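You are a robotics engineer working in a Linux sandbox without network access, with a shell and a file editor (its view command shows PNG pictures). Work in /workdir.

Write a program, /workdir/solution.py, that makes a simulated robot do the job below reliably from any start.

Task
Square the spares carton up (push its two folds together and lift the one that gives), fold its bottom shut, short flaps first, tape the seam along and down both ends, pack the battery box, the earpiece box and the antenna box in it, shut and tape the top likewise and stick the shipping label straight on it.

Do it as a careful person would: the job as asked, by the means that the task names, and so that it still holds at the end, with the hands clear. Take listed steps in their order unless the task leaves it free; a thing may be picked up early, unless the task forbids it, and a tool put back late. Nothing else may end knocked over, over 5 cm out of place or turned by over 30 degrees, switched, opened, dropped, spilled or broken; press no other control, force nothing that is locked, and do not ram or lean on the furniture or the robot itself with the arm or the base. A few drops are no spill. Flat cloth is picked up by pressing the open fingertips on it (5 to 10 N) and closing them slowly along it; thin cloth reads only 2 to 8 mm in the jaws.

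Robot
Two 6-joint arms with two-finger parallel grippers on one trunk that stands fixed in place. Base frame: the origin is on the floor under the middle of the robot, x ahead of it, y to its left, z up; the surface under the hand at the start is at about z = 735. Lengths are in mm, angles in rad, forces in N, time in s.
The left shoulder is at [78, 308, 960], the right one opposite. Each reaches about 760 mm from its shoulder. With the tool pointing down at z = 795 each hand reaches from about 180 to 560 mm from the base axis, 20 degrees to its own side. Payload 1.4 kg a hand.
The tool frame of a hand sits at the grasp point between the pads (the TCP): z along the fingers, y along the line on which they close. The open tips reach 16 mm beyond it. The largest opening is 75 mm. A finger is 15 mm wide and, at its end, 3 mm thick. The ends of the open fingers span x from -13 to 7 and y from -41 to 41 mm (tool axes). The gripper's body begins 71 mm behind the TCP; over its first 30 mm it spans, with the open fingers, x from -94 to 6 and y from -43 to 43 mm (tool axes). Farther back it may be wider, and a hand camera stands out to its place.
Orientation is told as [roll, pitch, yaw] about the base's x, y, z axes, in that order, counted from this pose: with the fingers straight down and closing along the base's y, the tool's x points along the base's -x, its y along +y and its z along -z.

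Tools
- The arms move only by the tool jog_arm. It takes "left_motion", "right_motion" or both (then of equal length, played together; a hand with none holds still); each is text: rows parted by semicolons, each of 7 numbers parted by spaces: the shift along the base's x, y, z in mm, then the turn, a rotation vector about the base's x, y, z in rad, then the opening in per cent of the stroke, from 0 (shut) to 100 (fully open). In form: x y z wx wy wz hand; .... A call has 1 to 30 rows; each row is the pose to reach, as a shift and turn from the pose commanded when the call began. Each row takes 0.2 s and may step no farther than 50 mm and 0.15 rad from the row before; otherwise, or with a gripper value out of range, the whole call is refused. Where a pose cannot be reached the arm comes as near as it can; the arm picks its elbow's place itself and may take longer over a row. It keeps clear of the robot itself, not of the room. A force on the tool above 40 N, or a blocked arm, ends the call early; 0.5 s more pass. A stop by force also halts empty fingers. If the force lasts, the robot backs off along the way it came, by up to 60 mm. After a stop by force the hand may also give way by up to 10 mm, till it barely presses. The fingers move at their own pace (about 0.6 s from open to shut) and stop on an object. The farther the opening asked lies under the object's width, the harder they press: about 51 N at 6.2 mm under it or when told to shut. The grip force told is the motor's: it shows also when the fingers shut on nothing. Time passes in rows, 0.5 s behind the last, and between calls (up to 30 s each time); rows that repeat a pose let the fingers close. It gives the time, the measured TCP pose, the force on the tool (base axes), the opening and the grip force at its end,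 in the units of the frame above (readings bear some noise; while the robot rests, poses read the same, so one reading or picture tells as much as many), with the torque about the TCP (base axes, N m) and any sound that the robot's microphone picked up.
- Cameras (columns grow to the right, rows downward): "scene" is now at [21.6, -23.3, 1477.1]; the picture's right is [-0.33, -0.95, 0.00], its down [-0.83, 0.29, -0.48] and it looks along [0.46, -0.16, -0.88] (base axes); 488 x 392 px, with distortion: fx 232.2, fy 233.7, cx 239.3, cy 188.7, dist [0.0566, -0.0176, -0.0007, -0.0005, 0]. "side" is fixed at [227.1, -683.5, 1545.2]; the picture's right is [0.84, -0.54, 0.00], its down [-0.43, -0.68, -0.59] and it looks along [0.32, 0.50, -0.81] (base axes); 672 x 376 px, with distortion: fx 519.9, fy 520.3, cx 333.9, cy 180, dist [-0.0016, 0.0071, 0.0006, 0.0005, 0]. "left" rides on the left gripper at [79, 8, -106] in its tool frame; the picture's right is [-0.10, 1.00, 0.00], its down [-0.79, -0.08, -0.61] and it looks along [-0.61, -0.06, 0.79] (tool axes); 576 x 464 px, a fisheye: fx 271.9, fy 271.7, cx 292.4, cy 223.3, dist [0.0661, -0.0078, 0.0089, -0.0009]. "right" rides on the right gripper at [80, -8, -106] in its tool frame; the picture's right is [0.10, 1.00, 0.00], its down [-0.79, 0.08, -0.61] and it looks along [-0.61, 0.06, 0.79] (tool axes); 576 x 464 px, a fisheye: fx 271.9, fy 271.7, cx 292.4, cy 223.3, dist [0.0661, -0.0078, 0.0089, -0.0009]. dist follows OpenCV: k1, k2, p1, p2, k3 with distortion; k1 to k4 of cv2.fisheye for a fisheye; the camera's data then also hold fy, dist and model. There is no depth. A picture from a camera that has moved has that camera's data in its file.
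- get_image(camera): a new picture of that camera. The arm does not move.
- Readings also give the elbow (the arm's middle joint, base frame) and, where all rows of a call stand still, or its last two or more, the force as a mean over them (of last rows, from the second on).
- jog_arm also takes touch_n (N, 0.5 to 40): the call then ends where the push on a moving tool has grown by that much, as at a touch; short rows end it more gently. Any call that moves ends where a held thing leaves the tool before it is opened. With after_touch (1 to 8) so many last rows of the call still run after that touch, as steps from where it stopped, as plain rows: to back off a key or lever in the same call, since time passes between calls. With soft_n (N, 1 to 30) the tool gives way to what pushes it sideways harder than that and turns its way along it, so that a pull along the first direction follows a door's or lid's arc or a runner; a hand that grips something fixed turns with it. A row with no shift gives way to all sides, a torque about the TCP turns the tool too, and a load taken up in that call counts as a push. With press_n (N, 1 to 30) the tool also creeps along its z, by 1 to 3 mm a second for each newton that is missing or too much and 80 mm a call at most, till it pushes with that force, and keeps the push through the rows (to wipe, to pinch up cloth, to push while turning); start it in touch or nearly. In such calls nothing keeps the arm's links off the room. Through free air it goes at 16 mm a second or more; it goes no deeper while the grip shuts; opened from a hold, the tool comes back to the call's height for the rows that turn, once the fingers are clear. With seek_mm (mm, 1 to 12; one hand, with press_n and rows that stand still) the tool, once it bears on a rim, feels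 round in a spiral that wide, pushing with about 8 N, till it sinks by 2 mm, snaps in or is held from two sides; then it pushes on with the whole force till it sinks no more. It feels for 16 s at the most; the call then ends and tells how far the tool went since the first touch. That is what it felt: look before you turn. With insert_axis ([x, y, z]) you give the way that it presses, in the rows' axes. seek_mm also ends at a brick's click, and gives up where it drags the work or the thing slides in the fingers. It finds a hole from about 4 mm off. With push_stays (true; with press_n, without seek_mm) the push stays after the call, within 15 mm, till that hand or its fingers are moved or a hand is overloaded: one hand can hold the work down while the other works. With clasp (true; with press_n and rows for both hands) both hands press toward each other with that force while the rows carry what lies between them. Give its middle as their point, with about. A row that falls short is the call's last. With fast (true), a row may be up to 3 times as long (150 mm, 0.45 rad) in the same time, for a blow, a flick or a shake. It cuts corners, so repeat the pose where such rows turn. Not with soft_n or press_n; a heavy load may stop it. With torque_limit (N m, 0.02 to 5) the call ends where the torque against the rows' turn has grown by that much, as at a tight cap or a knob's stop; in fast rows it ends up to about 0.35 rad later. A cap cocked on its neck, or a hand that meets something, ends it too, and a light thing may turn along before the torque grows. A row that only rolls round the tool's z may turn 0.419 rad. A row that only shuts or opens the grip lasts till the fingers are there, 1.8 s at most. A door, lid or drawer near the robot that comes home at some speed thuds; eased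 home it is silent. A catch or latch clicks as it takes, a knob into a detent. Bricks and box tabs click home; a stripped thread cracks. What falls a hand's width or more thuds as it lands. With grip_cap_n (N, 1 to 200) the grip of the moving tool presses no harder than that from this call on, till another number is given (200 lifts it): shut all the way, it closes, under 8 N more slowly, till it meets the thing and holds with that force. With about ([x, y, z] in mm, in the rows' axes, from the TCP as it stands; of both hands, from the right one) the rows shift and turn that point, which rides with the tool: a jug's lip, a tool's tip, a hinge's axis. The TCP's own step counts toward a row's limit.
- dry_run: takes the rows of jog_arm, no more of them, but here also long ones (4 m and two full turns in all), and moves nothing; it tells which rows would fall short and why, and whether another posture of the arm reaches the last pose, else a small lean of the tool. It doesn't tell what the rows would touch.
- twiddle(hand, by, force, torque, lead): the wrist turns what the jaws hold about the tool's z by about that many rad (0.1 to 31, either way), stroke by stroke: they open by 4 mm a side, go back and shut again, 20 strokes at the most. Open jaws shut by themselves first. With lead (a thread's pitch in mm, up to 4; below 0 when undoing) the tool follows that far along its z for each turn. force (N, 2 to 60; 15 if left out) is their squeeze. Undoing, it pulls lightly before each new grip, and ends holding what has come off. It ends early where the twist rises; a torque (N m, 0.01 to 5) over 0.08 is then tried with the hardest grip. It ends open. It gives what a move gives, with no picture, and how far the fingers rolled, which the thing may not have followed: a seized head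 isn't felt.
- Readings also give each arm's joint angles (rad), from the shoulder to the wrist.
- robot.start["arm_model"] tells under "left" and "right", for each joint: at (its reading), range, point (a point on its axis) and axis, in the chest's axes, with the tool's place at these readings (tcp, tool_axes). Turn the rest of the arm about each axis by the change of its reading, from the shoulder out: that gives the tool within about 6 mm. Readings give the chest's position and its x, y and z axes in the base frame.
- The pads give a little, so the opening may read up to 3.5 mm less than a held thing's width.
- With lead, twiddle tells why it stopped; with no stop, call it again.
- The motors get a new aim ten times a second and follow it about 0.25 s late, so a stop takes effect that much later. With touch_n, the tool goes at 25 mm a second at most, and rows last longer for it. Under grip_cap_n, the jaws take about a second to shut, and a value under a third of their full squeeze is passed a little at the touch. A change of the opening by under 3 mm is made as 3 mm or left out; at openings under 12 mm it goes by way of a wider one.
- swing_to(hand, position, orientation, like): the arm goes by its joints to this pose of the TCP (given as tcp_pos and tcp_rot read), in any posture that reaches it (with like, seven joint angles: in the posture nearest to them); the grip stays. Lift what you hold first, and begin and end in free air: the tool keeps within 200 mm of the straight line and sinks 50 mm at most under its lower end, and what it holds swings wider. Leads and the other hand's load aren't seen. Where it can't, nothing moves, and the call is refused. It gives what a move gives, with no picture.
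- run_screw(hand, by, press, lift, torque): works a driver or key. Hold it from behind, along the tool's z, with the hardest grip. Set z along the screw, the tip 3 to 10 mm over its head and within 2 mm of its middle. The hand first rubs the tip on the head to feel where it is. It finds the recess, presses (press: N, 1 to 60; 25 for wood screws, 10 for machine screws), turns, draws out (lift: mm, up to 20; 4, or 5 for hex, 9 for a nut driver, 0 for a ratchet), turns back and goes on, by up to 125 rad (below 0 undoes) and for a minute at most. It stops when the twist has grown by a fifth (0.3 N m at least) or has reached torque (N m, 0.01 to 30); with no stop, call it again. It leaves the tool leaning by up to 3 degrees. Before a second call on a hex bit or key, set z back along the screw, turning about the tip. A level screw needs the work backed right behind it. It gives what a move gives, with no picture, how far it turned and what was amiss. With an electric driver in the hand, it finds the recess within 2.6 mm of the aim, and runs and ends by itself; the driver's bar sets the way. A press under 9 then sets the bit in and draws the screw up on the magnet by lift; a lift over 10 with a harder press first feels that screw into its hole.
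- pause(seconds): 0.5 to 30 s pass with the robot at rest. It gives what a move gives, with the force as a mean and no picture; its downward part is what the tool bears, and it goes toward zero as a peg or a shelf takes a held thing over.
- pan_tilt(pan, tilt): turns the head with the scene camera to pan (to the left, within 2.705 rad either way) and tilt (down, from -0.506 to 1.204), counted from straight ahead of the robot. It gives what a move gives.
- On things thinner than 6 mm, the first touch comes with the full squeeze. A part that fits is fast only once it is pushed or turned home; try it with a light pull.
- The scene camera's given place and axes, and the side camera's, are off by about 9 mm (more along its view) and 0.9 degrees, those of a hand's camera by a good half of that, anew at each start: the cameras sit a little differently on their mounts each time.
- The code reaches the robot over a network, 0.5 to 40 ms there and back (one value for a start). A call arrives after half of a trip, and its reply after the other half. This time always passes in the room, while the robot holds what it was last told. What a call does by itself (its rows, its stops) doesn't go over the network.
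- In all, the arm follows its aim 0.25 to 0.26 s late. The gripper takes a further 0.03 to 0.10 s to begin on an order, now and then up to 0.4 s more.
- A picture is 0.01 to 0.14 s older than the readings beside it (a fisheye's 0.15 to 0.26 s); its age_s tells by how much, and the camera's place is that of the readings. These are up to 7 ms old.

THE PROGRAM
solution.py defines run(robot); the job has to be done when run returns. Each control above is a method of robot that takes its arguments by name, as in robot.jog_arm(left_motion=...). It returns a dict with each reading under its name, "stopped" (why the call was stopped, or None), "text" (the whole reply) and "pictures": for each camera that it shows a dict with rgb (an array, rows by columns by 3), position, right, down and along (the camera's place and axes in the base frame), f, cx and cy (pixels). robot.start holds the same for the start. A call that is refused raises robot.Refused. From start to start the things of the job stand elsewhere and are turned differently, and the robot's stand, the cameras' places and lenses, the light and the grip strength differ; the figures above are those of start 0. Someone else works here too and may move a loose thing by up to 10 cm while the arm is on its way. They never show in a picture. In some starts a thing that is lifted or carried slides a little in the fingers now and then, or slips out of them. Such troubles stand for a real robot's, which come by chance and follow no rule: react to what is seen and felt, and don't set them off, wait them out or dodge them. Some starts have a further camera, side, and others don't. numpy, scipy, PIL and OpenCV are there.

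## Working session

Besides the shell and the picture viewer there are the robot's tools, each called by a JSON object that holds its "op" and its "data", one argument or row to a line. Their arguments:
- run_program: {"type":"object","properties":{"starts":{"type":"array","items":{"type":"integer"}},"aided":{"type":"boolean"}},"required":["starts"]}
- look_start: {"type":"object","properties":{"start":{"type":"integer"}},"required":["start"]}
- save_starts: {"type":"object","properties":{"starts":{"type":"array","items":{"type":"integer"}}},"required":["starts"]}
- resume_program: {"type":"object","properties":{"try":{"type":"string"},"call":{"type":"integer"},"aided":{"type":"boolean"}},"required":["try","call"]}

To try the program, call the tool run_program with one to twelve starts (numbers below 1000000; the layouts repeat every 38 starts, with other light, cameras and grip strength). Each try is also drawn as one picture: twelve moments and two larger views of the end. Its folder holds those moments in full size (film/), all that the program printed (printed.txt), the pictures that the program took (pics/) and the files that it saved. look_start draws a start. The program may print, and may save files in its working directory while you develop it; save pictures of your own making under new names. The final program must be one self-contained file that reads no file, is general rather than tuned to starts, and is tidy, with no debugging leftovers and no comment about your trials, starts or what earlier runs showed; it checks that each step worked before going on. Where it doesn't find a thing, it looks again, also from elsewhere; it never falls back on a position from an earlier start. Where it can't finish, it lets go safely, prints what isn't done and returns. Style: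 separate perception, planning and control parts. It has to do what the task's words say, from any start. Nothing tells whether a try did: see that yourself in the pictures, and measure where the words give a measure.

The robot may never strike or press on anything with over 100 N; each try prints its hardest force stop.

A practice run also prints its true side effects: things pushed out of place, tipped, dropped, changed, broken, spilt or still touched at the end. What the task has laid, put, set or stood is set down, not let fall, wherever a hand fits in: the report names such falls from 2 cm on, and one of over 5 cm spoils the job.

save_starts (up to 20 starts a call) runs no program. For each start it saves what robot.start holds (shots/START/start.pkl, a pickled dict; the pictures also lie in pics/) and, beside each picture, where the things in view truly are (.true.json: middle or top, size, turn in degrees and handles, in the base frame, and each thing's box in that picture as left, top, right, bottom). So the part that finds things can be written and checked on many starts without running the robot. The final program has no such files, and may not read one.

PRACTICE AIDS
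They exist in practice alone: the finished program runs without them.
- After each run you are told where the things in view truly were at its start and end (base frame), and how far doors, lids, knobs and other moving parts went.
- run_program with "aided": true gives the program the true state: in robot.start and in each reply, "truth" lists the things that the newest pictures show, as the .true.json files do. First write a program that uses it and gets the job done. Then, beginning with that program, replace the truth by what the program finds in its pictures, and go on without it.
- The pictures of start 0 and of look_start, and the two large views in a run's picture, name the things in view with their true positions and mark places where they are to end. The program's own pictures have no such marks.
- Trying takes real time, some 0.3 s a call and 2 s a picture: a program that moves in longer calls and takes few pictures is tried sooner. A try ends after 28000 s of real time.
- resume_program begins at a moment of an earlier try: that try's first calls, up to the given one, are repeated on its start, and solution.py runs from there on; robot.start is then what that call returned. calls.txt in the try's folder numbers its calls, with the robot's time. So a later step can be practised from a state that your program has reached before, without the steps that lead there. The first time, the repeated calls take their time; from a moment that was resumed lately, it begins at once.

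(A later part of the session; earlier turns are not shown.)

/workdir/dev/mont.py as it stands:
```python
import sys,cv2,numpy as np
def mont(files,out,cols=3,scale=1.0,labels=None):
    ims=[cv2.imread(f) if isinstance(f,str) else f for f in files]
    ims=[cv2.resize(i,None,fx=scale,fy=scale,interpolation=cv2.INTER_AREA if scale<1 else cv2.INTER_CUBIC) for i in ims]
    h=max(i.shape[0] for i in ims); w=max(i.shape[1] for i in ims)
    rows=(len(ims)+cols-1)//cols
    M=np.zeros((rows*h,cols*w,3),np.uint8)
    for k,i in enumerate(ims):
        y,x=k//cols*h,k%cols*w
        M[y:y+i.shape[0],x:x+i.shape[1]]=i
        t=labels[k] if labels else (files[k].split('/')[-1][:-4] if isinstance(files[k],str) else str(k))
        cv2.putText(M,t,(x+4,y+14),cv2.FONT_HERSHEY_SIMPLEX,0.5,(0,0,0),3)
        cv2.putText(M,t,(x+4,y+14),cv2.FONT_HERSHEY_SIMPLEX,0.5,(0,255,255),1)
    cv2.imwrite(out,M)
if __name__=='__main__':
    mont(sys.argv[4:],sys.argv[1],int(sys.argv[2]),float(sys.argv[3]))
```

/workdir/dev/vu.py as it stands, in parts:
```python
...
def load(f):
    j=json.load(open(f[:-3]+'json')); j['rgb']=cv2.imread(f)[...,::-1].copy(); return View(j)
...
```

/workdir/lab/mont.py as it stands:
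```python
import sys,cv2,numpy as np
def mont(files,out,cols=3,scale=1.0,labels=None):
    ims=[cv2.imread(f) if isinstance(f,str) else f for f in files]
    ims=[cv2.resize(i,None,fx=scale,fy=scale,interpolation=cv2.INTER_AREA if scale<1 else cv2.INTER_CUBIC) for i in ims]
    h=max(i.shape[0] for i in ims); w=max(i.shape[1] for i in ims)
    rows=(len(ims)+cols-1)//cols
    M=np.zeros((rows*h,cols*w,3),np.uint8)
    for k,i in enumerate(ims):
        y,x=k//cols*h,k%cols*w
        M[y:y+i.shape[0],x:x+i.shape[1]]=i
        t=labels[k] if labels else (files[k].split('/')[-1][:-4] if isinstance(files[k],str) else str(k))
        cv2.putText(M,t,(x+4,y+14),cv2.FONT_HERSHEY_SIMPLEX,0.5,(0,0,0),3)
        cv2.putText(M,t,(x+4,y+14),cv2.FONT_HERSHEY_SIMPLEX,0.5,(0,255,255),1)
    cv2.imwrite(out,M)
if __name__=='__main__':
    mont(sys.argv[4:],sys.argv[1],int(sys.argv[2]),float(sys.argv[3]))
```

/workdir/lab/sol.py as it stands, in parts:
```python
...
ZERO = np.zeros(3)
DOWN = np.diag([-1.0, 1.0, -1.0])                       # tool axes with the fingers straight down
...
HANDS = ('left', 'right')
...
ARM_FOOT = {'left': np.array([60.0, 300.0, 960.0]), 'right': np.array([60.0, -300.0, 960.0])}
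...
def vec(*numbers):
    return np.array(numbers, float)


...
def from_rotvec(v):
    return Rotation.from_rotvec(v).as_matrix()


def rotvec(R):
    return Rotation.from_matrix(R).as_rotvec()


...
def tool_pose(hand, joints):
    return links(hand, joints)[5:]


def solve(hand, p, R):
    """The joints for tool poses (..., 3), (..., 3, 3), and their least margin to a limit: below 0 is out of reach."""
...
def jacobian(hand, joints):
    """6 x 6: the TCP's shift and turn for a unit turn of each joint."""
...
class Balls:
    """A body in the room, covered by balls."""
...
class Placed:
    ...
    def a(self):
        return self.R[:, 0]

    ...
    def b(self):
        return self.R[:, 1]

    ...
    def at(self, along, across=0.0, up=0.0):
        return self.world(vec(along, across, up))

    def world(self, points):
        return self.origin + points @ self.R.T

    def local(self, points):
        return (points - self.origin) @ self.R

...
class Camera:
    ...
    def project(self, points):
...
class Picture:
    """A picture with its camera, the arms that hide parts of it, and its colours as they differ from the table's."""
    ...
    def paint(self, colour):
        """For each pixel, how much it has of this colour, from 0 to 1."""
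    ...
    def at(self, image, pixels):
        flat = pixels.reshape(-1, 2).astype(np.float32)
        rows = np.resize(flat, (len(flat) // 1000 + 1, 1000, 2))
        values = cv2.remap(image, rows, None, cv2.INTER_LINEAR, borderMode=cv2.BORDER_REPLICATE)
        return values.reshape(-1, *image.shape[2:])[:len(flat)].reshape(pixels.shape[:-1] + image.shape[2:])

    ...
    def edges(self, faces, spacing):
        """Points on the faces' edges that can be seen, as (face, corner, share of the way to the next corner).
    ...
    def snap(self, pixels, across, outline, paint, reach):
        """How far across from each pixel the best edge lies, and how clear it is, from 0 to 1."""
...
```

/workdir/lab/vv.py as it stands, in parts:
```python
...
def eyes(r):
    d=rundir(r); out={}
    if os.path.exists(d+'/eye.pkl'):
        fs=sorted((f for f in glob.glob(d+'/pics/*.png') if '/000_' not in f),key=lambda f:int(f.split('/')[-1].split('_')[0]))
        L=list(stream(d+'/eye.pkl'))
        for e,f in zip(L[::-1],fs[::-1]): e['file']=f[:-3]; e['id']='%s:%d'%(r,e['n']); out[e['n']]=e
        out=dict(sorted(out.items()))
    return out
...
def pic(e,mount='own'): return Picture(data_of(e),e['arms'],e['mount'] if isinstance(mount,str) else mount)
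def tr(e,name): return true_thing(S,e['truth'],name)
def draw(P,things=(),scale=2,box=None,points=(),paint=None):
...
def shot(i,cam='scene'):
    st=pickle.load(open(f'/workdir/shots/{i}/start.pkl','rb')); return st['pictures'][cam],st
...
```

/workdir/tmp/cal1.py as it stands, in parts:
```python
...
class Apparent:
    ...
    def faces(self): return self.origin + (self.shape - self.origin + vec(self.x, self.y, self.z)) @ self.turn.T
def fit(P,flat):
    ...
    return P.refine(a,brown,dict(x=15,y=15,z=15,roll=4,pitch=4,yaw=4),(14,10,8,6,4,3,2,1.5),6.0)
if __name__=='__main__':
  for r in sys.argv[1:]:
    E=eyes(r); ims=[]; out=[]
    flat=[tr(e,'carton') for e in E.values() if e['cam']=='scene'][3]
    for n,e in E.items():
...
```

```bash
cd /workdir && export OMP_NUM_THREADS=1 PYTHONPATH=$PYTHONPATH:lab; sed -i "s/flat=\[tr(e,'carton') for e in E.values() if e\['cam'\]=='scene'\]\[3\]/flat=replace([tr(e,'carton') for e in E.values() if tr(e,'carton')][0],angle=2); print(flat)/" tmp/cal1.py; time python3 tmp/cal1.py 84/0 84/18 | sed 's/  */ /g'
```

```text
Tube(x=500.0, y=-195.0, yaw=-90.0, angle=2)
21 l 372 0.90 dp [ 6.6 13.3 -18.6] dr [1. 2.9 0.4] dq [2.9 1.9 0.5 0.2 2.9 0.4] q [-0.8 0.1 0.6 -0.1 -0.2 0.1]
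24 l 323 0.86 dp [ 2.3 14.4 -21.8] dr [1.2 3.4 1.3] dq [ 1.8 1.2 1.2 0.8 1.4 -0.5] q [-0.8 0.4 -0. 0.5 0.2 1.7]
27 l 314 0.81 dp [ -0.8 10.9 -13.3] dr [1.1 2.6 1.5] dq [ 1.1 1.8 -0.6 1.5 0.4 -0.5] q [-0.6 0.9 -0.7 1.2 0.3 1.8]
30 l 342 0.78 dp [ 4.2 14.9 -18.4] dr [1.9 3.1 1.2] dq [ 1.8 1.6 0.3 1.6 1.1 -0.1] q [-0.8 0.6 -0. 0.3 0.3 -0.2]
33 l 268 0.54 dp [ 10.9 15.3 -17.4] dr [0.4 1.7 0.4] dq [ 2.4 0.7 2.3 -2.7 2.2 1.4] q [-1.1 0.7 -0. 0.2 -0.8 0.6]
36 l 276 0.78 dp [ 6.4 8.1 -18.6] dr [1.9 3.5 0.2] dq [ 1.6 2.2 -1.2 2.7 1.7 -0.2] q [-0.8 0.4 0.4 -0.3 0.3 -1. ]
39 l 347 0.84 dp [ -1.7 7.5 -13.2] dr [0.8 3.7 1.4] dq [ 1. 1.7 -0.2 1.5 0.7 -1.2] q [-0.5 0.6 -0.1 0.5 0.6 0.1]
42 l 288 0.76 dp [ 7.1 9.8 -21.7] dr [0.5 4.9 0.5] dq [ 2.2 2.8 -1.9 3.2 2.5 -1. ] q [-0.5 0.3 0.7 -0.5 0.4 1.8]
45 l 313 0.80 dp [ 2.1 16. -14.8] dr [1.2 2.6 1.9] dq [ 1.7 1.5 -0. 1.2 0.6 -0.4] q [-0.7 0.9 -0.5 0.9 0.2 1.9]
48 l 275 0.78 dp [ 12.5 15. -20.7] dr [1.6 2.3 0.1] dq [ 2.8 1.1 1.6 -0.4 3. 0.5] q [-1.1 0.5 0.4 -0.3 -0.6 1.2]
51 l 235 0.83 dp [ 2.7 15. -17.4] dr [2.2 2.6 0.6] dq [1.6 0.9 0.7 1.7 1.1 0.3] q [-0.9 0.5 -0. 0.3 0. 1. ]
54 l 257 0.79 dp [ 2.7 12.9 -13.8] dr [0.9 2.7 0.9] dq [1.8 1.1 0.5 0.9 1.5 0.4] q [-0.8 0.5 -0.2 0.8 0. 1. ]
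57 l 296 0.73 dp [ -1.5 12.2 -14.2] dr [1.8 3.1 1.1] dq [ 1.1 1.7 -0.7 2.4 0.4 -0.3] q [-0.7 0.8 -0.4 0.7 0.4 0.7]
60 l 230 0.75 dp [ 6.5 15.6 -20.3] dr [1.3 3. 1. ] dq [ 2.3 1.5 0.6 0.8 2.1 -0.1] q [-1. 0.5 0.2 0.2 -0.4 0.9]
64 r 227 0.62 dp [-0.2 2.2 -9.6] dr [-2.3 -2.9 -0.2] dq [ 0.7 0.6 2.7 -6.6 1.7 -0.2] q [-0.3 0.5 0.6 -0.2 -0.8 1.1]
67 r 301 0.64 dp [ -0.3 -13.1 -4.6] dr [ 1. -2.3 0.8] dq [-2.2 -3.2 5.7 -5.1 -1.4 -2.8] q [ 0.2 0.4 -0.3 1.2 0.1 0.4]
70 r 221 0.70 dp [ 2.3 -0.7 -5.9] dr [-1.4 -0.9 0.1] dq [ 0.3 0.7 0.5 -2.5 0.8 -0.2] q [-0.5 0.4 0.7 0.1 -0.8 1.1]
73 r 291 0.49 dp [ 5.3 0.6 -2.2] dr [-2.5 -1.2 -0.2] dq [ 1.2 0.7 -0.4 -0.9 2.9 -0.5] q [ 0.1 -0.2 0.7 0.4 -0.3 1.6]
76 r 282 0.71 dp [ 3.7 3.9 -6.5] dr [-1. -2.4 -1. ] dq [ 0.9 -1.3 3.6 -4.3 1.8 1.7] q [ 0.2 0.6 -0.5 1.3 0.1 -0. ]
79 r 224 0.67 dp [ 4.7 -3. -8.1] dr [-0.8 -1.1 0.8] dq [-0.1 0.6 0.9 -2.2 0.4 -1.2] q [-0.1 0.6 -0.4 1. -0.4 0.7]
82 r 260 0.68 dp [14.1 1.7 1.4] dr [ 0.5 0.3 -0.1] dq [-1.2 3.1 -4.9 1.4 -0.7 -1.1] q [ 0.6 0.4 -0.2 1.3 0.3 -0.3]
85 r 248 0.79 dp [ 1.1 -6.3 -5. ] dr [-1. -1.2 0.4] dq [-0.8 -0.5 1.9 -2.5 0.5 -1.6] q [ 0.2 -0. 0.4 0.6 -0. 1.6]
88 r 241 0.80 dp [ 6.9 -12.2 1.4] dr [ 0.3 -1.6 0.5] dq [-2.4 -1.4 2.5 -5.8 -0.6 -4.3] q [0.5 0.3 0.6 0.3 0.9 0.4]
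91 r 288 0.71 dp [ -3. -13.4 -2.1] dr [-0.2 -2.3 1.5] dq [-2.7 -3.2 4.1 -3.6 -1.9 -3.8] q [ 0.2 -0.2 0.5 0.6 0.1 0.6]
94 r 294 0.76 dp [ 7.7 -2.1 -2. ] dr [-0.7 -0.2 -0. ] dq [-0.4 1.5 -1.6 0.1 0.6 -0.5] q [ 0.3 0.2 -0.1 1.3 0.1 1.9]
97 r 207 0.71 dp [ 2.3 7.7 -4. ] dr [-1.2 -1.2 0. ] dq [ 2. -0.3 1.5 -2.6 1.6 1.6] q [ 0.1 0.2 0.1 1.1 -0.2 -1.3]
100 r 299 0.67 dp [ 4.9 4.1 -8.9] dr [ 0.1 -1.9 0.7] dq [ 0.7 -0.8 3. -4.1 -0.2 -0. ] q [-0. 0.2 0. 1.2 -0. -1.1]
103 r 223 0.83 dp [3.7 3.9 1.3] dr [-1.6 -1. -0.1] dq [ 1.7 -1.2 1.2 -2.8 1.7 1.9] q [-0.4 -0. 0.8 0.4 -0.8 -1.5]
Tube(x=515.0, y=-261.0, yaw=-92.0, angle=2)
21 l 360 0.74 dp [-8.7 -8.8 18. ] dr [-7.5 -2.9 4.6] dq [-2.7 -3.5 4.1 -6.8 -4.6 -6.5] q [-0.8 0.1 0.6 -0.1 -0.2 0.1]
24 l 316 0.82 dp [-11.7 -5.7 10.5] dr [-5.6 -2.9 5.3] dq [ -2.6 -4.4 7.8 -10.2 -3.8 -7.2] q [-0.8 0.4 -0. 0.5 0.1 1.7]
27 l 289 0.81 dp [ 3.5 -11.8 -3.9] dr [-0.7 -5.1 5.1] dq [ -2.1 -3.9 8.8 -11.4 -3.4 -6.9] q [-0.6 0.9 -0.7 1.2 0.3 1.8]
30 l 293 0.82 dp [-11.1 -8.9 16.3] dr [-8.2 -2.5 4. ] dq [-2.9 -3.1 3.9 -6.9 -4.5 -6.2] q [-0.9 0. 0.5 0.1 -0.3 0.2]
33 l 347 0.73 dp [-11.6 -15.9 11.6] dr [-4.3 -2.7 5.1] dq [-3.2 -3.8 6.4 -9.3 -5.4 -6.6] q [-0.8 0.5 -0. 0.3 0.3 -0.2]
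36 l 323 0.66 dp [-16.9 -9.6 7.5] dr [-9.9 -5.7 3.5] dq [-2.7 -2.6 5.7 -9.2 -4.2 -7.1] q [-1.1 0.8 -0. 0.2 -0.8 0.6]
39 l 249 0.73 dp [-9.6 -9.3 20.3] dr [-6. -1.1 4.1] dq [-2.6 -2.7 4.7 -8.4 -4.8 -6. ] q [-0.8 0.4 0.4 -0.3 0.3 -1. ]
42 l 397 0.81 dp [ -8.1 -15.7 4.3] dr [-1.8 -3.2 5.5] dq [ -3. -4.9 8.6 -11.4 -5.2 -7.8] q [-0.5 0.6 -0.1 0.5 0.6 0.1]
45 l 284 0.75 dp [-12.5 -1.2 15.3] dr [-5.7 -1.6 4. ] dq [-2.4 -2.6 5.4 -9.8 -4.2 -6.8] q [-0.5 0.3 0.7 -0.5 0.4 1.8]
48 l 298 0.68 dp [ -3.1 -10.2 1.9] dr [-2.3 -4.8 5.7] dq [ -2.3 -4.4 9.3 -11.6 -3.6 -7.5] q [-0.7 0.9 -0.5 0.9 0.2 1.9]
51 l 383 0.76 dp [-20. -1.8 10.5] dr [-9.9 -2.1 3.6] dq [-3.2 -1.7 4.6 -9.1 -4.9 -6.3] q [-1.1 0.5 0.4 -0.3 -0.6 1.2]
54 l 278 0.75 dp [ 3.3 -13.9 4.9] dr [-2.5 -3.5 5.7] dq [ -1.8 -4. 8.1 -10.3 -4.4 -6.3] q [-0.5 0.8 -0.6 0.7 0.3 -0. ]
57 l 341 0.83 dp [-14. -10.3 12.3] dr [-6.4 -2.1 5.6] dq [-2.9 -3.5 6. -8.8 -4.6 -7.5] q [-0.9 0.5 -0. 0.3 0. 1. ]
60 l 265 0.71 dp [-11.2 -14.7 3.6] dr [-5.1 -5.6 5.3] dq [ -3.3 -5. 9.5 -11.9 -4.5 -7.4] q [-0.8 0.5 -0.2 0.8 0. 1. ]
64 r 356 0.66 dp [1. 1.2 0.2] dr [0.2 0.3 0.3] dq [ 0.1 0.6 -0.9 0.6 -0.2 -0.2] q [ 0.2 0.5 -0.2 1.1 0.1 0.9]
67 r 171 0.71 dp [-4.2 -1.4 -1. ] dr [-1. 0.1 -0.8] dq [ 0.3 -0.6 1.2 -0.5 1.1 0.9] q [ 0.1 0.5 0. 0.9 -0.1 -1.4]
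70 r 225 0.71 dp [ 1.4 2.8 -2. ] dr [-0.5 -0.3 0.6] dq [ 0.6 0.4 -0. -0.5 0.6 0. ] q [ 0.3 0.6 -0.1 1.1 0.6 1.8]
73 r 249 0.88 dp [3.5 3.3 3.2] dr [-0.6 0.4 -0.3] dq [ 0.8 0.8 -2. 2.1 1.1 0.6] q [ 0.3 -0.1 0.9 0. 0.5 1.8]
76 r 240 0.79 dp [ 3.7 -1. 2.2] dr [ 0.4 -0.5 0. ] dq [-0.6 0. -0.3 -0.7 -0.5 -0.6] q [ 0.3 -0.1 0.9 0.3 0.8 1.8]
79 r 263 0.55 dp [-1.8 12.2 -1. ] dr [-2.4 -0.5 -1. ] dq [ 2.5 -2. 3.1 -3.9 3.8 2.3] q [-0.3 0.5 0.6 -0.2 -0.8 1.1]
82 r 163 0.69 dp [-0.8 -1.2 -3. ] dr [ 0.6 -2.1 0.4] dq [-0.8 -1.2 2.9 -3.5 -1.4 -1. ] q [-0.3 0.4 0.2 0.9 -0. 1.6]
85 r 375 0.61 dp [ 0.1 -2.5 -0.5] dr [ 0.6 0.4 -0.9] dq [-0.7 0.2 -0.2 0.3 -0.6 0.4] q [ 0.2 0.4 -0.3 1.2 0.1 0.4]
88 r 283 0.67 dp [1. 9.3 2.2] dr [-1.9 -0.8 -0.4] dq [ 1.9 -2.2 2.5 -3.5 2.2 2.3] q [-0.5 0.4 0.7 0.1 -0.8 1.1]
91 r 276 0.58 dp [ 3.9 17.2 -1.6] dr [-3. -1.3 -1.1] dq [ 5.5 0.5 -0.4 -1.6 6.6 3.2] q [ 0.1 -0.2 0.7 0.4 -0.3 1.6]
94 r 280 0.56 dp [-6.3 -3.3 -2.5] dr [ 0.5 -0.9 -0.8] dq [-0.4 -3. 5.3 -3.2 -0.2 0.4] q [ 0.2 0.6 -0.5 1.3 0.1 -0. ]
97 r 258 0.60 dp [-3.8 -3.5 -0.8] dr [ 0.7 -0.5 0.8] dq [-0.8 -0.8 1.7 -0.9 -1.2 -1.3] q [-0.1 0.6 -0.3 1. -0.4 0.7]
100 r 317 0.79 dp [2.7 4.4 0.3] dr [-0.9 -0.5 0.3] dq [ 1.1 0.5 -0.6 -0.2 1.2 0.2] q [ 0.2 -0. 0.4 0.6 -0. 1.6]
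103 r 344 0.59 dp [-2.5 -4. -2.1] dr [ 0.9 -0.4 -0.3] dq [-0.7 -1. 1.7 -1.7 -0.7 -0.2] q [0.5 0.3 0.6 0.3 0.9 0.4]
real	0m9.411s
user	0m8.984s
sys	0m0.580s
```

View /tmp/v.png

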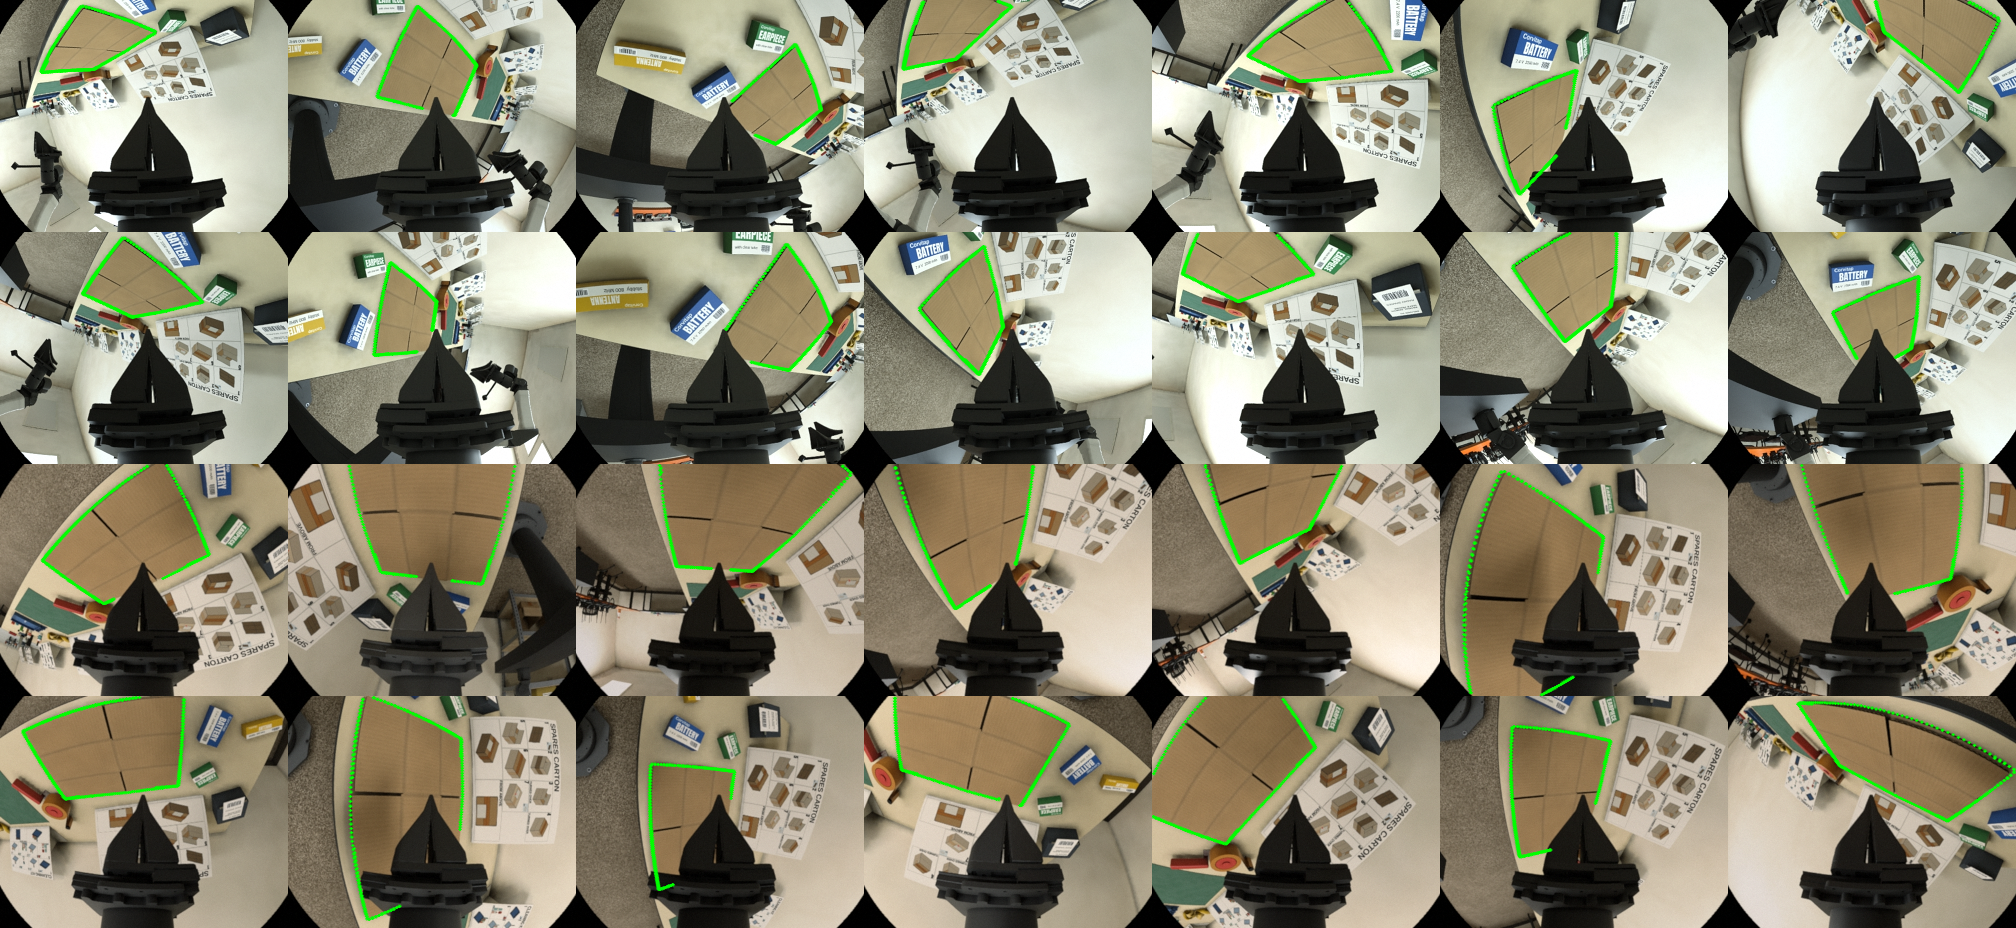

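```bash
cd /workdir && export OMP_NUM_THREADS=1 PYTHONPATH=$PYTHONPATH:lab; cat > tmp/cal2.py <<'E'
from vv import *
from scipy.optimize import least_squares
for r in('84_0','84_18'):
  D=pickle.load(open(f'tmp/cal_{r}.pkl','rb'))
  for h in HANDS:
    L=[d for d in D if d[0]==h]; q=np.array([solve(h,d[1],d[2])[0] for d in L]); C=vec(79,8 if h=='left' else -8,-106)
    c2=np.array([d[3]+d[4]@C for d in L]); R2=np.array([d[4] for d in L])
    def err(x,m):
        dq=np.radians(x[:6])+np.zeros_like(q)
        p,R=tool_pose(h,q+dq)
        p=ARM_FOOT[h]+(p-ARM_FOOT[h])@from_rotvec(np.radians(x[15:18])).T+x[12:15]; R=from_rotvec(np.radians(x[15:18]))@R
        c=p+R@(C+x[6:9]); R=R@from_rotvec(np.radians(x[9:12]))
        return c2-c,np.degrees(rotvec(R2@np.swapaxes(R,1,2)))
    for m,pr in dict(joint=[5]*6+[5]*3+[.5]*3+[1e-3]*6,tool=[1e-3]*6+[30]*3+[8]*3+[1e-3]*6,both=[5]*6+[30]*3+[8]*3+[1e-3]*6,base=[5]*6+[5]*3+[.5]*3+[10]*3+[2]*3).items():
        f=lambda x:np.r_[err(x,m)[0].ravel()/1.5,err(x,m)[1].ravel()/.3,x/vec(*pr)]
        s=least_squares(f,np.zeros(18)); a,b=err(s.x,m)
        print(r,h,m,'rms',a.std(0),np.round(b.std(0),2).tolist(),'dq',s.x[:6],'cam',s.x[6:12],s.x[12:] if m=='base' else '','cost%.0f'%s.cost)
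E
python3 tmp/cal2.py | sed 's/  */ /g'
```

```text
84_0 left joint rms [2. 2.5 2.9] [0.56, 0.61, 0.3] dq [ 1.6 0.7 0.4 1.9 1.3 -0.4] cam [ 1.8 0.4 5.7 -0. 0. -0. ] cost134
84_0 left tool rms [6.6 4.8 5.8] [1.3, 0.83, 0.89] dq [ 0. 0. 0. 0. 0. -0.] cam [12.8 -3.7 7.7 1.6 1. -1.8] cost994
84_0 left both rms [2. 2.5 2.9] [0.56, 0.61, 0.3] dq [ 1.6 0.7 0.4 2. 1.3 -0.1] cam [ 1.8 -0.2 5.9 -0. -0. -0.3] cost133
84_0 left base rms [1.4 1.3 1.6] [0.36, 0.43, 0.28] dq [-0.1 -0.6 1.2 2.4 0.6 -1.9] cam [-0.1 -0.7 5.1 -0.1 -0.1 -0. ] [14.3 8. -5.5 0.3 -0.2 -0. ] cost51
84_0 right joint rms [5.6 6. 3.8] [0.75, 0.8, 0.66] dq [-0. -1. 1.3 -1.5 0.6 -0.7] cam [-3.1 -2.4 6.7 -0.1 -0.3 0. ] cost390
84_0 right tool rms [5.6 6.1 3.8] [1.01, 0.72, 0.74] dq [-0. -0. -0. -0. 0. -0.] cam [-2.5 -4.8 6.7 -0.1 -1. -0.8] cost501
84_0 right both rms [5.6 6. 3.8] [0.75, 0.8, 0.66] dq [-0. -1. 1.3 -1.4 0.6 -0.3] cam [-3.2 -3.2 6.8 -0.1 -0.3 -0.3] cost389
84_0 right base rms [5.5 5.9 3.7] [0.73, 0.77, 0.64] dq [-0.5 -1.2 0.8 -1.5 0.1 -1. ] cam [-3.2 -3. 9.7 -0.2 -0.4 0.1] [-3.9 2.9 4.2 -0.4 0.8 -0.1] cost369
84_18 left joint rms [2.9 2.9 4.3] [0.32, 0.39, 0.36] dq [-2.2 -2.7 5.5 -8.9 -3.9 -6.5] cam [-2. -3.7 -1. -0.5 -0.4 0. ] cost152
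84_18 left tool rms [6.2 5.4 9.9] [2.94, 1.59, 1.8] dq [-0. -0. -0. -0. -0. -0.] cam [ -6.8 -19.4 -2.5 -4.2 -2. -4.9] cost2991
84_18 left both rms [2.9 2.9 4.3] [0.32, 0.39, 0.37] dq [-2.2 -2.7 5.5 -8.8 -3.9 -2.4] cam [ -2. -12.5 -1.1 -0.5 -0.4 -4.1] cost151
84_18 left base rms [2.9 1.7 1.6] [0.3, 0.33, 0.33] dq [-1.4 -0.4 2.2 -7.9 -3.5 -6.1] cam [-1.4 -1.3 4.4 -0.4 -0.3 -0. ] [-15.5 7.2 2.6 -0.1 -0.2 -0.2] cost71
84_18 right joint rms [3.3 6.6 2.8] [1.14, 0.67, 0.56] dq [-0. -0.9 0.2 0.2 0.5 -0.2] cam [ 4.9 0.4 5.6 -0.3 0.1 -0. ] cost374
84_18 right tool rms [3.2 7.2 2.9] [1.15, 0.7, 0.61] dq [-0. -0. -0. -0. 0. -0.] cam [ 4.6 -0.2 2.7 -0.3 -0.4 -0.2] cost419
84_18 right both rms [3.3 6.6 2.8] [1.14, 0.67, 0.55] dq [-0. -0.9 0.2 0.2 0.6 -0. ] cam [ 4.9 0. 5.7 -0.3 0.1 -0.2] cost373
84_18 right base rms [2.5 5.4 2.7] [1.0, 0.72, 0.55] dq [-1.2 -0.8 0.1 -0.7 0.4 -1.4] cam [ 3.4 -0.1 10. -0.3 0.3 -0. ] [-5.8 11.3 9.6 0.1 0.9 -0.2] cost279
```

```bash
cd /workdir && export OMP_NUM_THREADS=1 PYTHONPATH=$PYTHONPATH:lab; cat > tmp/cal3.py <<'E'
from vv import *
ims=[]
for i in (0,18,5):
  for h in HANDS:
    d,st=shot(i,h); P=Picture(d,Balls(np.zeros((1,3)),1.))
    p=vec(*st[h+'_tcp_pos']); R=Rotation.from_euler('xyz',st[h+'_tcp_rot']).as_matrix()@DOWN
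    print((P.camera.position-p)@R, d['f'],d['cx'],d['cy'])
    pts=[p+R@vec(x,y,z) for y in(-37.5,37.5) for x,z in((0,16),(0,0),(0,-20))]
    ims.append(draw(P,[],2.5,(180,170,410,300),pts))
mont(ims,'/tmp/v.png',2,1,['']*6)
E
python3 tmp/cal3.py
```

```text
[  78.1    8.  -106.7] 271.9 292.4 223.3
[  79.    -7.4 -106.5] 271.9 292.4 223.3
[  78.2    8.3 -106.5] 271.9 292.4 223.3
[  78.8   -7.6 -106. ] 271.9 292.4 223.3
[  78.1    8.1 -106.6] 271.9 292.4 223.3
[  79.1   -7.1 -106.6] 271.9 292.4 223.3
```

View /tmp/v.png

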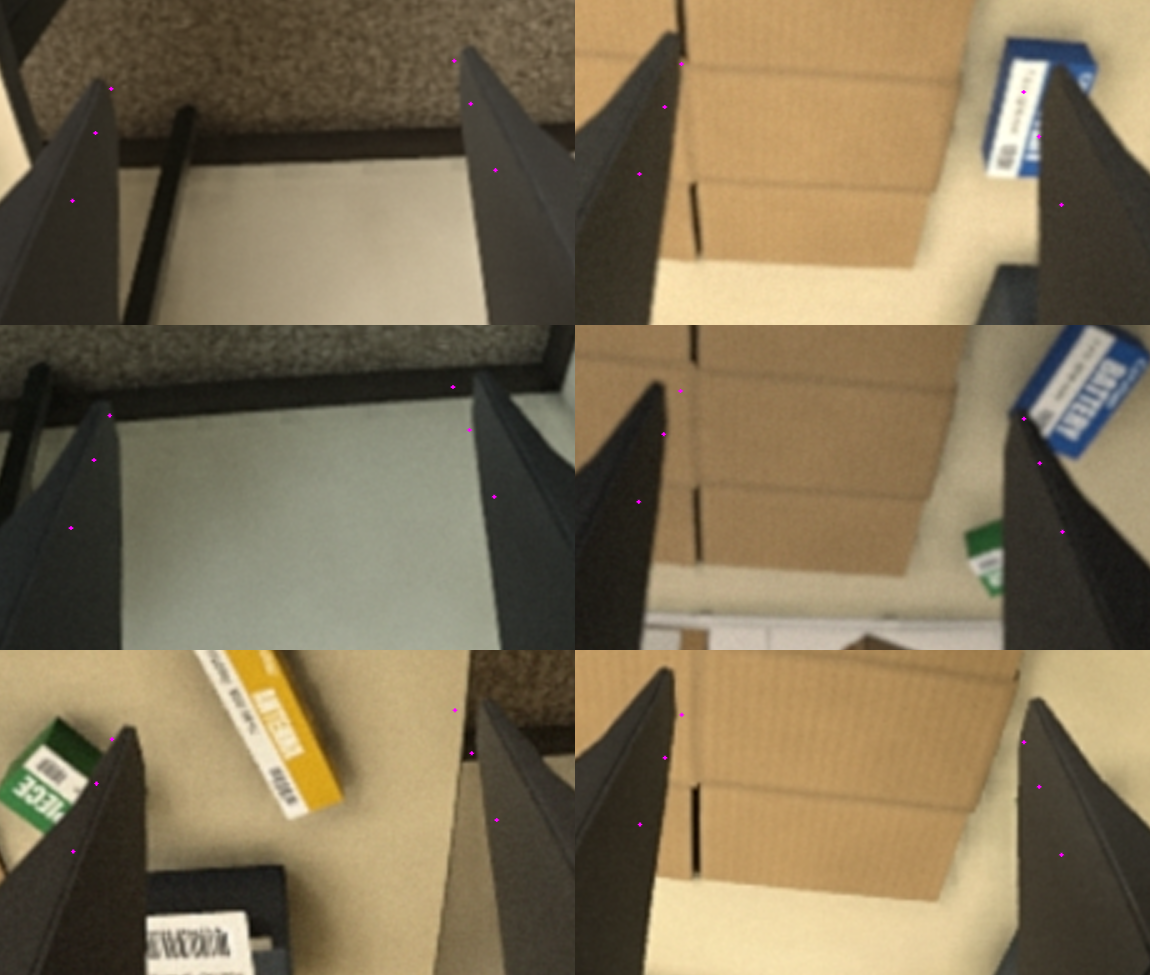

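```bash
cd /workdir && export OMP_NUM_THREADS=1 PYTHONPATH=$PYTHONPATH:lab; cat > tmp/cal4.py <<'E'
from vv import *
from scipy.optimize import least_squares
def apex(P,light,pixel):
    offsets=np.dstack(np.meshgrid(*[np.arange(-32,32,0.25)]*2))
    patch=P.at(light,pixel+offsets); lo,hi=np.percentile(patch,(3,70))
    dark=cv2.morphologyEx((patch<(lo+hi)/2).astype(np.uint8),cv2.MORPH_OPEN,np.ones((9,9)))
    _,parts=cv2.connectedComponents(dark)
    k=np.bincount(parts[-1],minlength=2)[1:].argmax()+1
    f=offsets[parts==k]
    if not len(f): return None,0
    top=f[f[:,1]<f[:,1].min()+4]
    return pixel+top.mean(0), (hi/(lo+5)>2 and np.ptp(top[:,0])<10 and np.percentile(patch[:int((top[:,1].mean()+36)*4)],8)>0.7*hi)
for h in HANDS:
  out=[]
  for i in range(58):
    d,st=shot(i,h); P=Picture(d,Balls(np.zeros((1,3)),1.))
    p=vec(*st[h+'_tcp_pos']); R=Rotation.from_euler('xyz',st[h+'_tcp_rot']).as_matrix()@DOWN
    tips=vec((0,-39.5,16),(0,39.5,16)); px=P.camera.project(p+tips@R.T)
    a=[apex(P,P.rgb.max(-1),x) for x in px]
    if all(x[1] for x in a):
        s=least_squares(lambda x:(P.camera.project(p+(tips+x)@R.T)-[a[0][0],a[1][0]]).ravel(),ZERO)
        out.append(np.r_[s.x,(R@s.x)@P.camera.R,np.abs(s.fun).max()])
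  out=np.array(out); print(h,len(out),'mean',out.mean(0),'sd',out.std(0))
E
python3 tmp/cal4.py
```

```text
left 1 mean [ 8.4 -2.9 -4.6 -3.7 -3.6 -8.6  0.5] sd [0. 0. 0. 0. 0. 0. 0.]
right 46 mean [ 5.2  0.9 -0.9  1.4 -3.4 -3.8  0.3] sd [3.7 3.4 5.  3.3 2.8 5.7 0.3]
```

```bash
cd /workdir && export OMP_NUM_THREADS=1 PYTHONPATH=$PYTHONPATH:lab:tmp; cat > tmp/cal5.py <<'E'
from cal1 import *
from scipy.optimize import least_squares
def measure(r):
    E=eyes(r); flat=replace([tr(e,'carton') for e in E.values() if tr(e,'carton')][0],angle=2); out={h:[] for h in HANDS}
    for n,e in E.items():
        if e['cam']=='scene': continue
        P=pic(e); a,shown,f=fit(P,flat); h=e['cam']; st=e['state']
        p=vec(*st[h+'_tcp_pos']); R=Rotation.from_euler('xyz',st[h+'_tcp_rot']).as_matrix()@DOWN
        F=a.faces(); (fa,c,s),ac,ol=P.edges(F,6.); px=P.camera.project(F[fa,c]*(1-s)+F[fa,(c+1)%4]*s)
        off,cl=P.snap(px,ac,ol,P.paint('brown'),3); k=ol&(cl>0.5)
        W=a.shape[fa,c]*(1-s)+a.shape[fa,(c+1)%4]*s
        out[h].append(dict(p=p,R=R,q=solve(h,p,R)[0],cam=P.camera,loc=flat.local(W[k]),px=(px+off[:,None]*ac)[k],ac=ac[k]))
    return flat,out
G=dict(dq=[5]*6,cam=[3,3,5.5],rot=[.35]*3,base=[10]*3,gain=[3]*6,dim=[3]*4,tilt=[1]*3,flex=[2]*3)
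def bundle(h,flat,V,use):
    idx={};n=0
    for k in use: idx[k]=slice(n,n+len(G[k])); n+=len(G[k])
    pr=np.concatenate([G[k] for k in use])
    def res(x):
        g=lambda k:x[idx[k]] if k in idx else np.zeros(len(G[k])); o=[]
        for v in V:
            q=v['q']; J=jacobian(h,q); grav=-(J[2]+np.cross(J[3:].T,v['R']@vec(-35,0,-110))[:,2])
            fl=g('flex'); p,R=tool_pose(h,q+np.radians(g('dq')+g('gain')*q+grav*vec(0,fl[0]/400,fl[1]/300,fl[2]/150,fl[2]/150,fl[2]/150)))
            T=from_rotvec(np.radians(g('tilt'))); p=ARM_FOOT[h]+T@(p-ARM_FOOT[h])+g('base'); R=T@R
            d=g('dim'); L=v['loc']; W=flat.world(L+np.c_[(L[:,0]-85)/205*d[0],L[:,1]/136*d[1],(L[:,2]>6.5)*d[2]+(L[:,0]>280)*d[3]])
            c=v['cam']; W=v['p']+(W-p)@R@v['R'].T
            W=c.position+(((W-c.position)@c.R-g('cam'))@from_rotvec(np.radians(g('rot'))))@c.R.T
            o.append(((c.project(W)-v['px'])*v['ac']).sum(-1))
        return np.concatenate(o)
    s=least_squares(lambda x:np.r_[res(x)/6,x/pr],np.zeros(n)); r=res(s.x)
    print('  rms %.2f med %.2f'%(r.std(),np.median(np.abs(r))),*['%s%s'%(k,s.x[i]) for k,i in idx.items() if k!='rot'])
if __name__=='__main__':
  for r in sys.argv[1:]:
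    flat,out=measure(r)
    for h in HANDS:
        print(r,h)
        for ex in ('','dim','dim base','dim gain','dim flex','dim base flex','dim base gain flex tilt'):
            bundle(h,flat,out[h],['dq','cam','rot']+ex.split())
E
time python3 tmp/cal5.py 84/0 84/18 | sed 's/  */ /g'
```

```text
84/0 left
 rms 2.13 med 1.27 dq[ 1.6 1.1 0. 2.2 1.2 -0.6] cam[ 2.2 -0.7 1.5]
 rms 1.91 med 1.17 dq[ 1.5 0.2 0.7 1.9 1.1 -1. ] cam[ 0.6 -2.7 -5. ] dim[0.3 4.8 3.3 6.2]
 rms 1.53 med 0.86 dq[-0.3 0.4 1.5 1.6 0.8 -2.1] cam[-2.3 -0.4 -3.7] dim[ 3.5 2.5 -0.3 1.6] base[20.2 10.2 2.8]
 rms 1.73 med 1.04 dq[ 0.8 1.3 -0.5 3.5 0.6 -0.8] cam[ 1.2 -4.3 -0.6] dim[-2. 2.9 0.4 4.3] gain[-0.4 -0.9 -1.3 -1.7 -0.1 -0.2]
 rms 1.56 med 0.88 dq[ 1.3 -3.2 0.8 1.4 0.7 -0.7] cam[ 0.7 -6.9 3.7] dim[-1. 3.1 -0.3 3.7] flex[ 2.4 -0.4 3.6]
 rms 1.38 med 0.77 dq[ 0.1 -3.3 2.5 1.6 0.6 -1.5] cam[-1.5 -2.9 1.2] dim[ 1.3 1.4 -1.9 0.8] base[17. 4. -0.9] flex[ 2.3 -0.9 2.4]
 rms 1.32 med 0.81 dq[-0.3 -1.2 -1.5 2.7 0.8 -1.8] cam[-1.5 -2.6 -0.5] dim[ 2.1 2.4 -2.8 -0.2] base[12.3 7.9 -1. ] gain[-0.5 1.1 1. 0.5 -0.2 -0.1] flex[1.4 0.9 1.7] tilt[ 0.3 -0.7 -0. ]
84/0 right
 rms 1.70 med 1.17 dq[ 0. -0. 0.6 -1.3 0.6 -0.5] cam[-2.2 1.6 5.9]
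 rms 1.54 med 0.99 dq[ 0.1 0.3 0.5 -1.4 0.4 -0.2] cam[-2.3 2.7 4.3] dim[ 2.6 1. -4. -2.6]
 rms 1.48 med 0.95 dq[-0.4 0.2 0.4 -1.5 0.5 -0.5] cam[-1.5 3. 4.7] dim[ 3.5 1.7 -3.6 -2.1] base[-2.3 5.3 0.9]
 rms 1.47 med 0.96 dq[ 0.1 0.1 1. -0.9 0.5 -0.2] cam[-2.3 1.5 8. ] dim[-0.1 -0.8 -3.8 -1.9] gain[-0.6 -0.5 -0.9 -0.9 -0.4 -0.2]
 rms 1.47 med 0.88 dq[ 0.1 -1.9 1.9 -1.7 0.4 -0.2] cam[-2. 0.5 8.9] dim[ 1.8 0.7 -4. -3.2] flex[ 1.2 -0.8 1.4]
 rms 1.42 med 0.88 dq[-0.4 -1.9 1.9 -1.7 0.5 -0.6] cam[-1.7 0.8 8.9] dim[ 2.4 0.9 -3.8 -2.7] base[-0.2 5.4 1.5] flex[ 1.3 -0.8 1.5]
 rms 1.31 med 0.89 dq[-0.5 -0.9 1.9 -1.7 0.5 -0.6] cam[-2.2 1.9 7.3] dim[ 1.8 0.6 -3.2 -2.1] base[-3.9 8.1 -4.5] gain[-0.6 -0.6 -0.3 0.2 0.8 -0.3] flex[ 1. -1.8 2.8] tilt[-0.3 -0.2 -0. ]
84/18 left
 rms 2.17 med 1.28 dq[-2.5 -1.2 3.2 -7.8 -4.1 -6.7] cam[-4.7 -0.7 -2.5]
 rms 1.85 med 1.18 dq[-2.5 -0.1 1.6 -7. -3.8 -6.5] cam[-3. 2. 4.3] dim[-5.5 -3.8 -3.1 0.6]
 rms 1.68 med 1.07 dq[-1.4 -0.2 1.4 -7.5 -3.4 -6.1] cam[-1.2 0.5 2.8] dim[-0.5 -1. 0.3 0.8] base[-16.2 4.2 -0.2]
 rms 1.47 med 0.90 dq[-1. -3.7 6.3 -8. -3.6 -5.7] cam[-2.5 -1.6 6.5] dim[ 3.8 -1.2 -3.4 -3.1] gain[ 1.3 -0.1 -1.6 -1.3 -0.3 -0.5]
 rms 1.67 med 1.18 dq[-2.3 -2.7 1.8 -8.1 -3.7 -6.1] cam[-3. 1.7 6.9] dim[-2.4 -4.4 -4.2 -2.9] flex[1.7 1.1 0.7]
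 rms 1.45 med 0.94 dq[-1.1 -0.6 0.3 -9.1 -3.5 -5.6] cam[-1.2 -3.3 8.7] dim[-3.5 -1.6 -1.5 0.7] base[-22. 1.2 8.3] flex[0.9 1.3 1.8]
 rms 1.30 med 0.72 dq[-0.3 -2. 3.4 -8.5 -3.4 -5.5] cam[-1.5 -3.9 6.4] dim[-0.7 -0.5 -2.4 -0.6] base[-12.1 -7.1 4.2] gain[ 1.1 1.4 -1.4 -1. 0.1 -0.3] flex[-2.4 1.7 1.1] tilt[ 0.9 0.5 -0. ]
84/18 right
 rms 1.73 med 1.18 dq[-0.2 0.4 -0.3 -0. 0.3 -0.1] cam[ 1.4 -2.3 -3.8]
 rms 1.65 med 1.06 dq[-0.3 0.2 0. -0.2 0.1 -0.1] cam[ 0.9 -1.6 -5.9] dim[ 1.7 2.3 -2.9 1. ]
 rms 1.57 med 1.07 dq[-0.3 1.1 -0.4 -0.6 0.1 -0. ] cam[ 2.6 -1.4 -6.1] dim[ 2.9 2.6 -2.5 1.4] base[-2.7 0.7 5.4]
 rms 1.42 med 0.90 dq[-0.3 -0.4 0.5 0.8 0.1 0.5] cam[ 2.5 -3.3 -2.6] dim[ 1. 1. -2.9 0.7] gain[-0.3 0. -0.9 -1.2 -0.4 -0.6]
 rms 1.50 med 0.99 dq[-0.3 -2.4 1.7 -0.3 -0.1 -0.1] cam[ 2.1 -3.2 -1.9] dim[ 2. 1.9 -3.3 -0.4] flex[ 2. -1.4 1.6]
 rms 1.47 med 0.98 dq[-0.5 -3. 2. -0.3 -0.1 -0.2] cam[ 2.3 -2.9 -2.2] dim[ 2.7 1.6 -3.3 -1.2] base[2.3 3.1 0.2] flex[ 2.5 -1.6 1.9]
 rms 1.38 med 0.90 dq[-0.4 -2.8 1.7 0.6 0.2 0.3] cam[ 2.6 -2.9 -3.4] dim[ 1.3 0.7 -3.9 -0.7] base[ 5.2 0.8 -2.9] gain[ 0. 0.4 -0.7 -0.9 0.1 -0.6] flex[ 0.7 -0.5 0.8] tilt[ 0.4 0.8 -0. ]
real	0m34.158s
user	0m33.693s
sys	0m0.575s
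```

```bash
cd /workdir && export OMP_NUM_THREADS=1 PYTHONPATH=$PYTHONPATH:lab:tmp; for s in 1 14; do n=$(grep -m1 raise_wall runs/083_start$s/log.txt | sed 's/#\([0-9]*\).*/\1/'); python3 lab/tips.py 83/$s $((n+3)) $((n+9)); done; cat lab/tips.py | head -20; cat lab/ed.py
```

```text
86 raise_wall l[467 -17 735] t34 h-83 xz0.00 F[0 0 4] r[ 449 -467  736] t5 h-58 xz-0.05 F[-2  1  3]
87 raise_wall l[465 -42 736] t35 h-83 xz0.00 F[ 5 -1 -1] r[ 452 -455  736] t6 h-62 xz-0.05 F[ 1 -4  1]
88 raise_wall l[464 -47 737] t36 h-83 xz-0.00 F[0 6 2] r[ 452 -449  735] t5 h-55 xz-0.05 F[  2 -10   2]
89 raise_wall l[461 -51 739] t36 h-84 xz0.00 F[ 7 22  3] r[ 456 -440  740] t4 h-34 xz-0.07 F[  0 -26   1]
90 raise_wall l[461 -51 739] t36 h-84 xz0.00 F[ 1 22  2] r[ 456 -440  744] t4 h-34 xz-0.07 F[ -1 -25   1]
91 raise_wall l[461 -51 739] t36 h-84 xz0.00 F[ 1 24  2] r[ 455 -439  756] t5 h-30 xz-0.08 F[  0 -24   2]
92 raise_wall l[461 -51 739] t36 h-84 xz0.00 F[ 2 24  0] r[ 455 -435  772] t6 h-24 xz-0.09 F[  5 -26   3]
85 raise_wall l[462  11 735] t34 h-81 xz0.01 F[-5  2  3] r[ 463 -440  735] t6 h-53 xz-0.06 F[0 0 4]
86 raise_wall l[463 -11 736] t35 h-81 xz0.00 F[-5  4  4] r[ 464 -428  735] t6 h-58 xz-0.05 F[ 0 -4  0]
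87 raise_wall l[462 -12 737] t35 h-81 xz0.01 F[0 7 0] r[ 463 -425  735] t5 h-58 xz-0.05 F[ 4 -8 -1]
88 raise_wall l[460 -18 740] t36 h-82 xz0.01 F[ 3 24  2] r[ 464 -417  738] t4 h-50 xz-0.05 F[  2 -26  -1]
89 raise_wall l[460 -18 740] t35 h-82 xz0.01 F[ 0 25  2] r[ 463 -417  744] t4 h-51 xz-0.05 F[  2 -26   0]
90 raise_wall l[460 -18 740] t35 h-82 xz0.01 F[ 1 25  2] r[ 463 -415  756] t5 h-45 xz-0.06 F[  1 -24   2]
91 raise_wall l[460 -18 739] t35 h-82 xz0.01 F[ 0 26  4] r[ 464 -412  772] t5 h-34 xz-0.07 F[  2 -26   3]
"""tips.py RUN from to: read fingertips and tool tilt/heading"""
import sys; sys.path.insert(0,'/workdir/lab')
from vv import *
for n,name,kw,r,who in stream(rundir(sys.argv[1])+'/hist.pkl'):
  if name=='jog_arm' and int(sys.argv[2])<=n<=int(sys.argv[3]):
    o=[]
    for h in HANDS:
      if h+'_motion' in kw:
        R=Rotation.from_euler('xyz',r[h+'_tcp_rot']).as_matrix()@DOWN; p=vec(*r[h+'_tcp_pos'])+16*R[:,2]
        o.append('%s%s t%.0f h%.0f xz%.2f F%s'%(h[0],p.round().astype(int),np.degrees(np.arccos(-R[2,2])),heading(R[:,2]),R[2,0],np.round(r[h+'_wrist_force']).astype(int)))
    print(n,who.split('<')[0],*o)
def sub(f,*pairs):
    p='/workdir/src/'+f+'.py' if '/' not in f else f; s=open(p).read()
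    for a,b in zip(pairs[::2],pairs[1::2]):
        assert s.count(a)==1,(s.count(a),a); s=s.replace(a,b)
    open(p,'w').write(s)
def cut(f,a,b,new):
    p='/workdir/src/'+f+'.py' if '/' not in f else f; s=open(p).read()
    assert s.count(a)==1,(s.count(a),a); i=s.index(a); j=s.index(b,i+1) if b else len(s); open(p,'w').write(s[:i]+new+s[j:])
```

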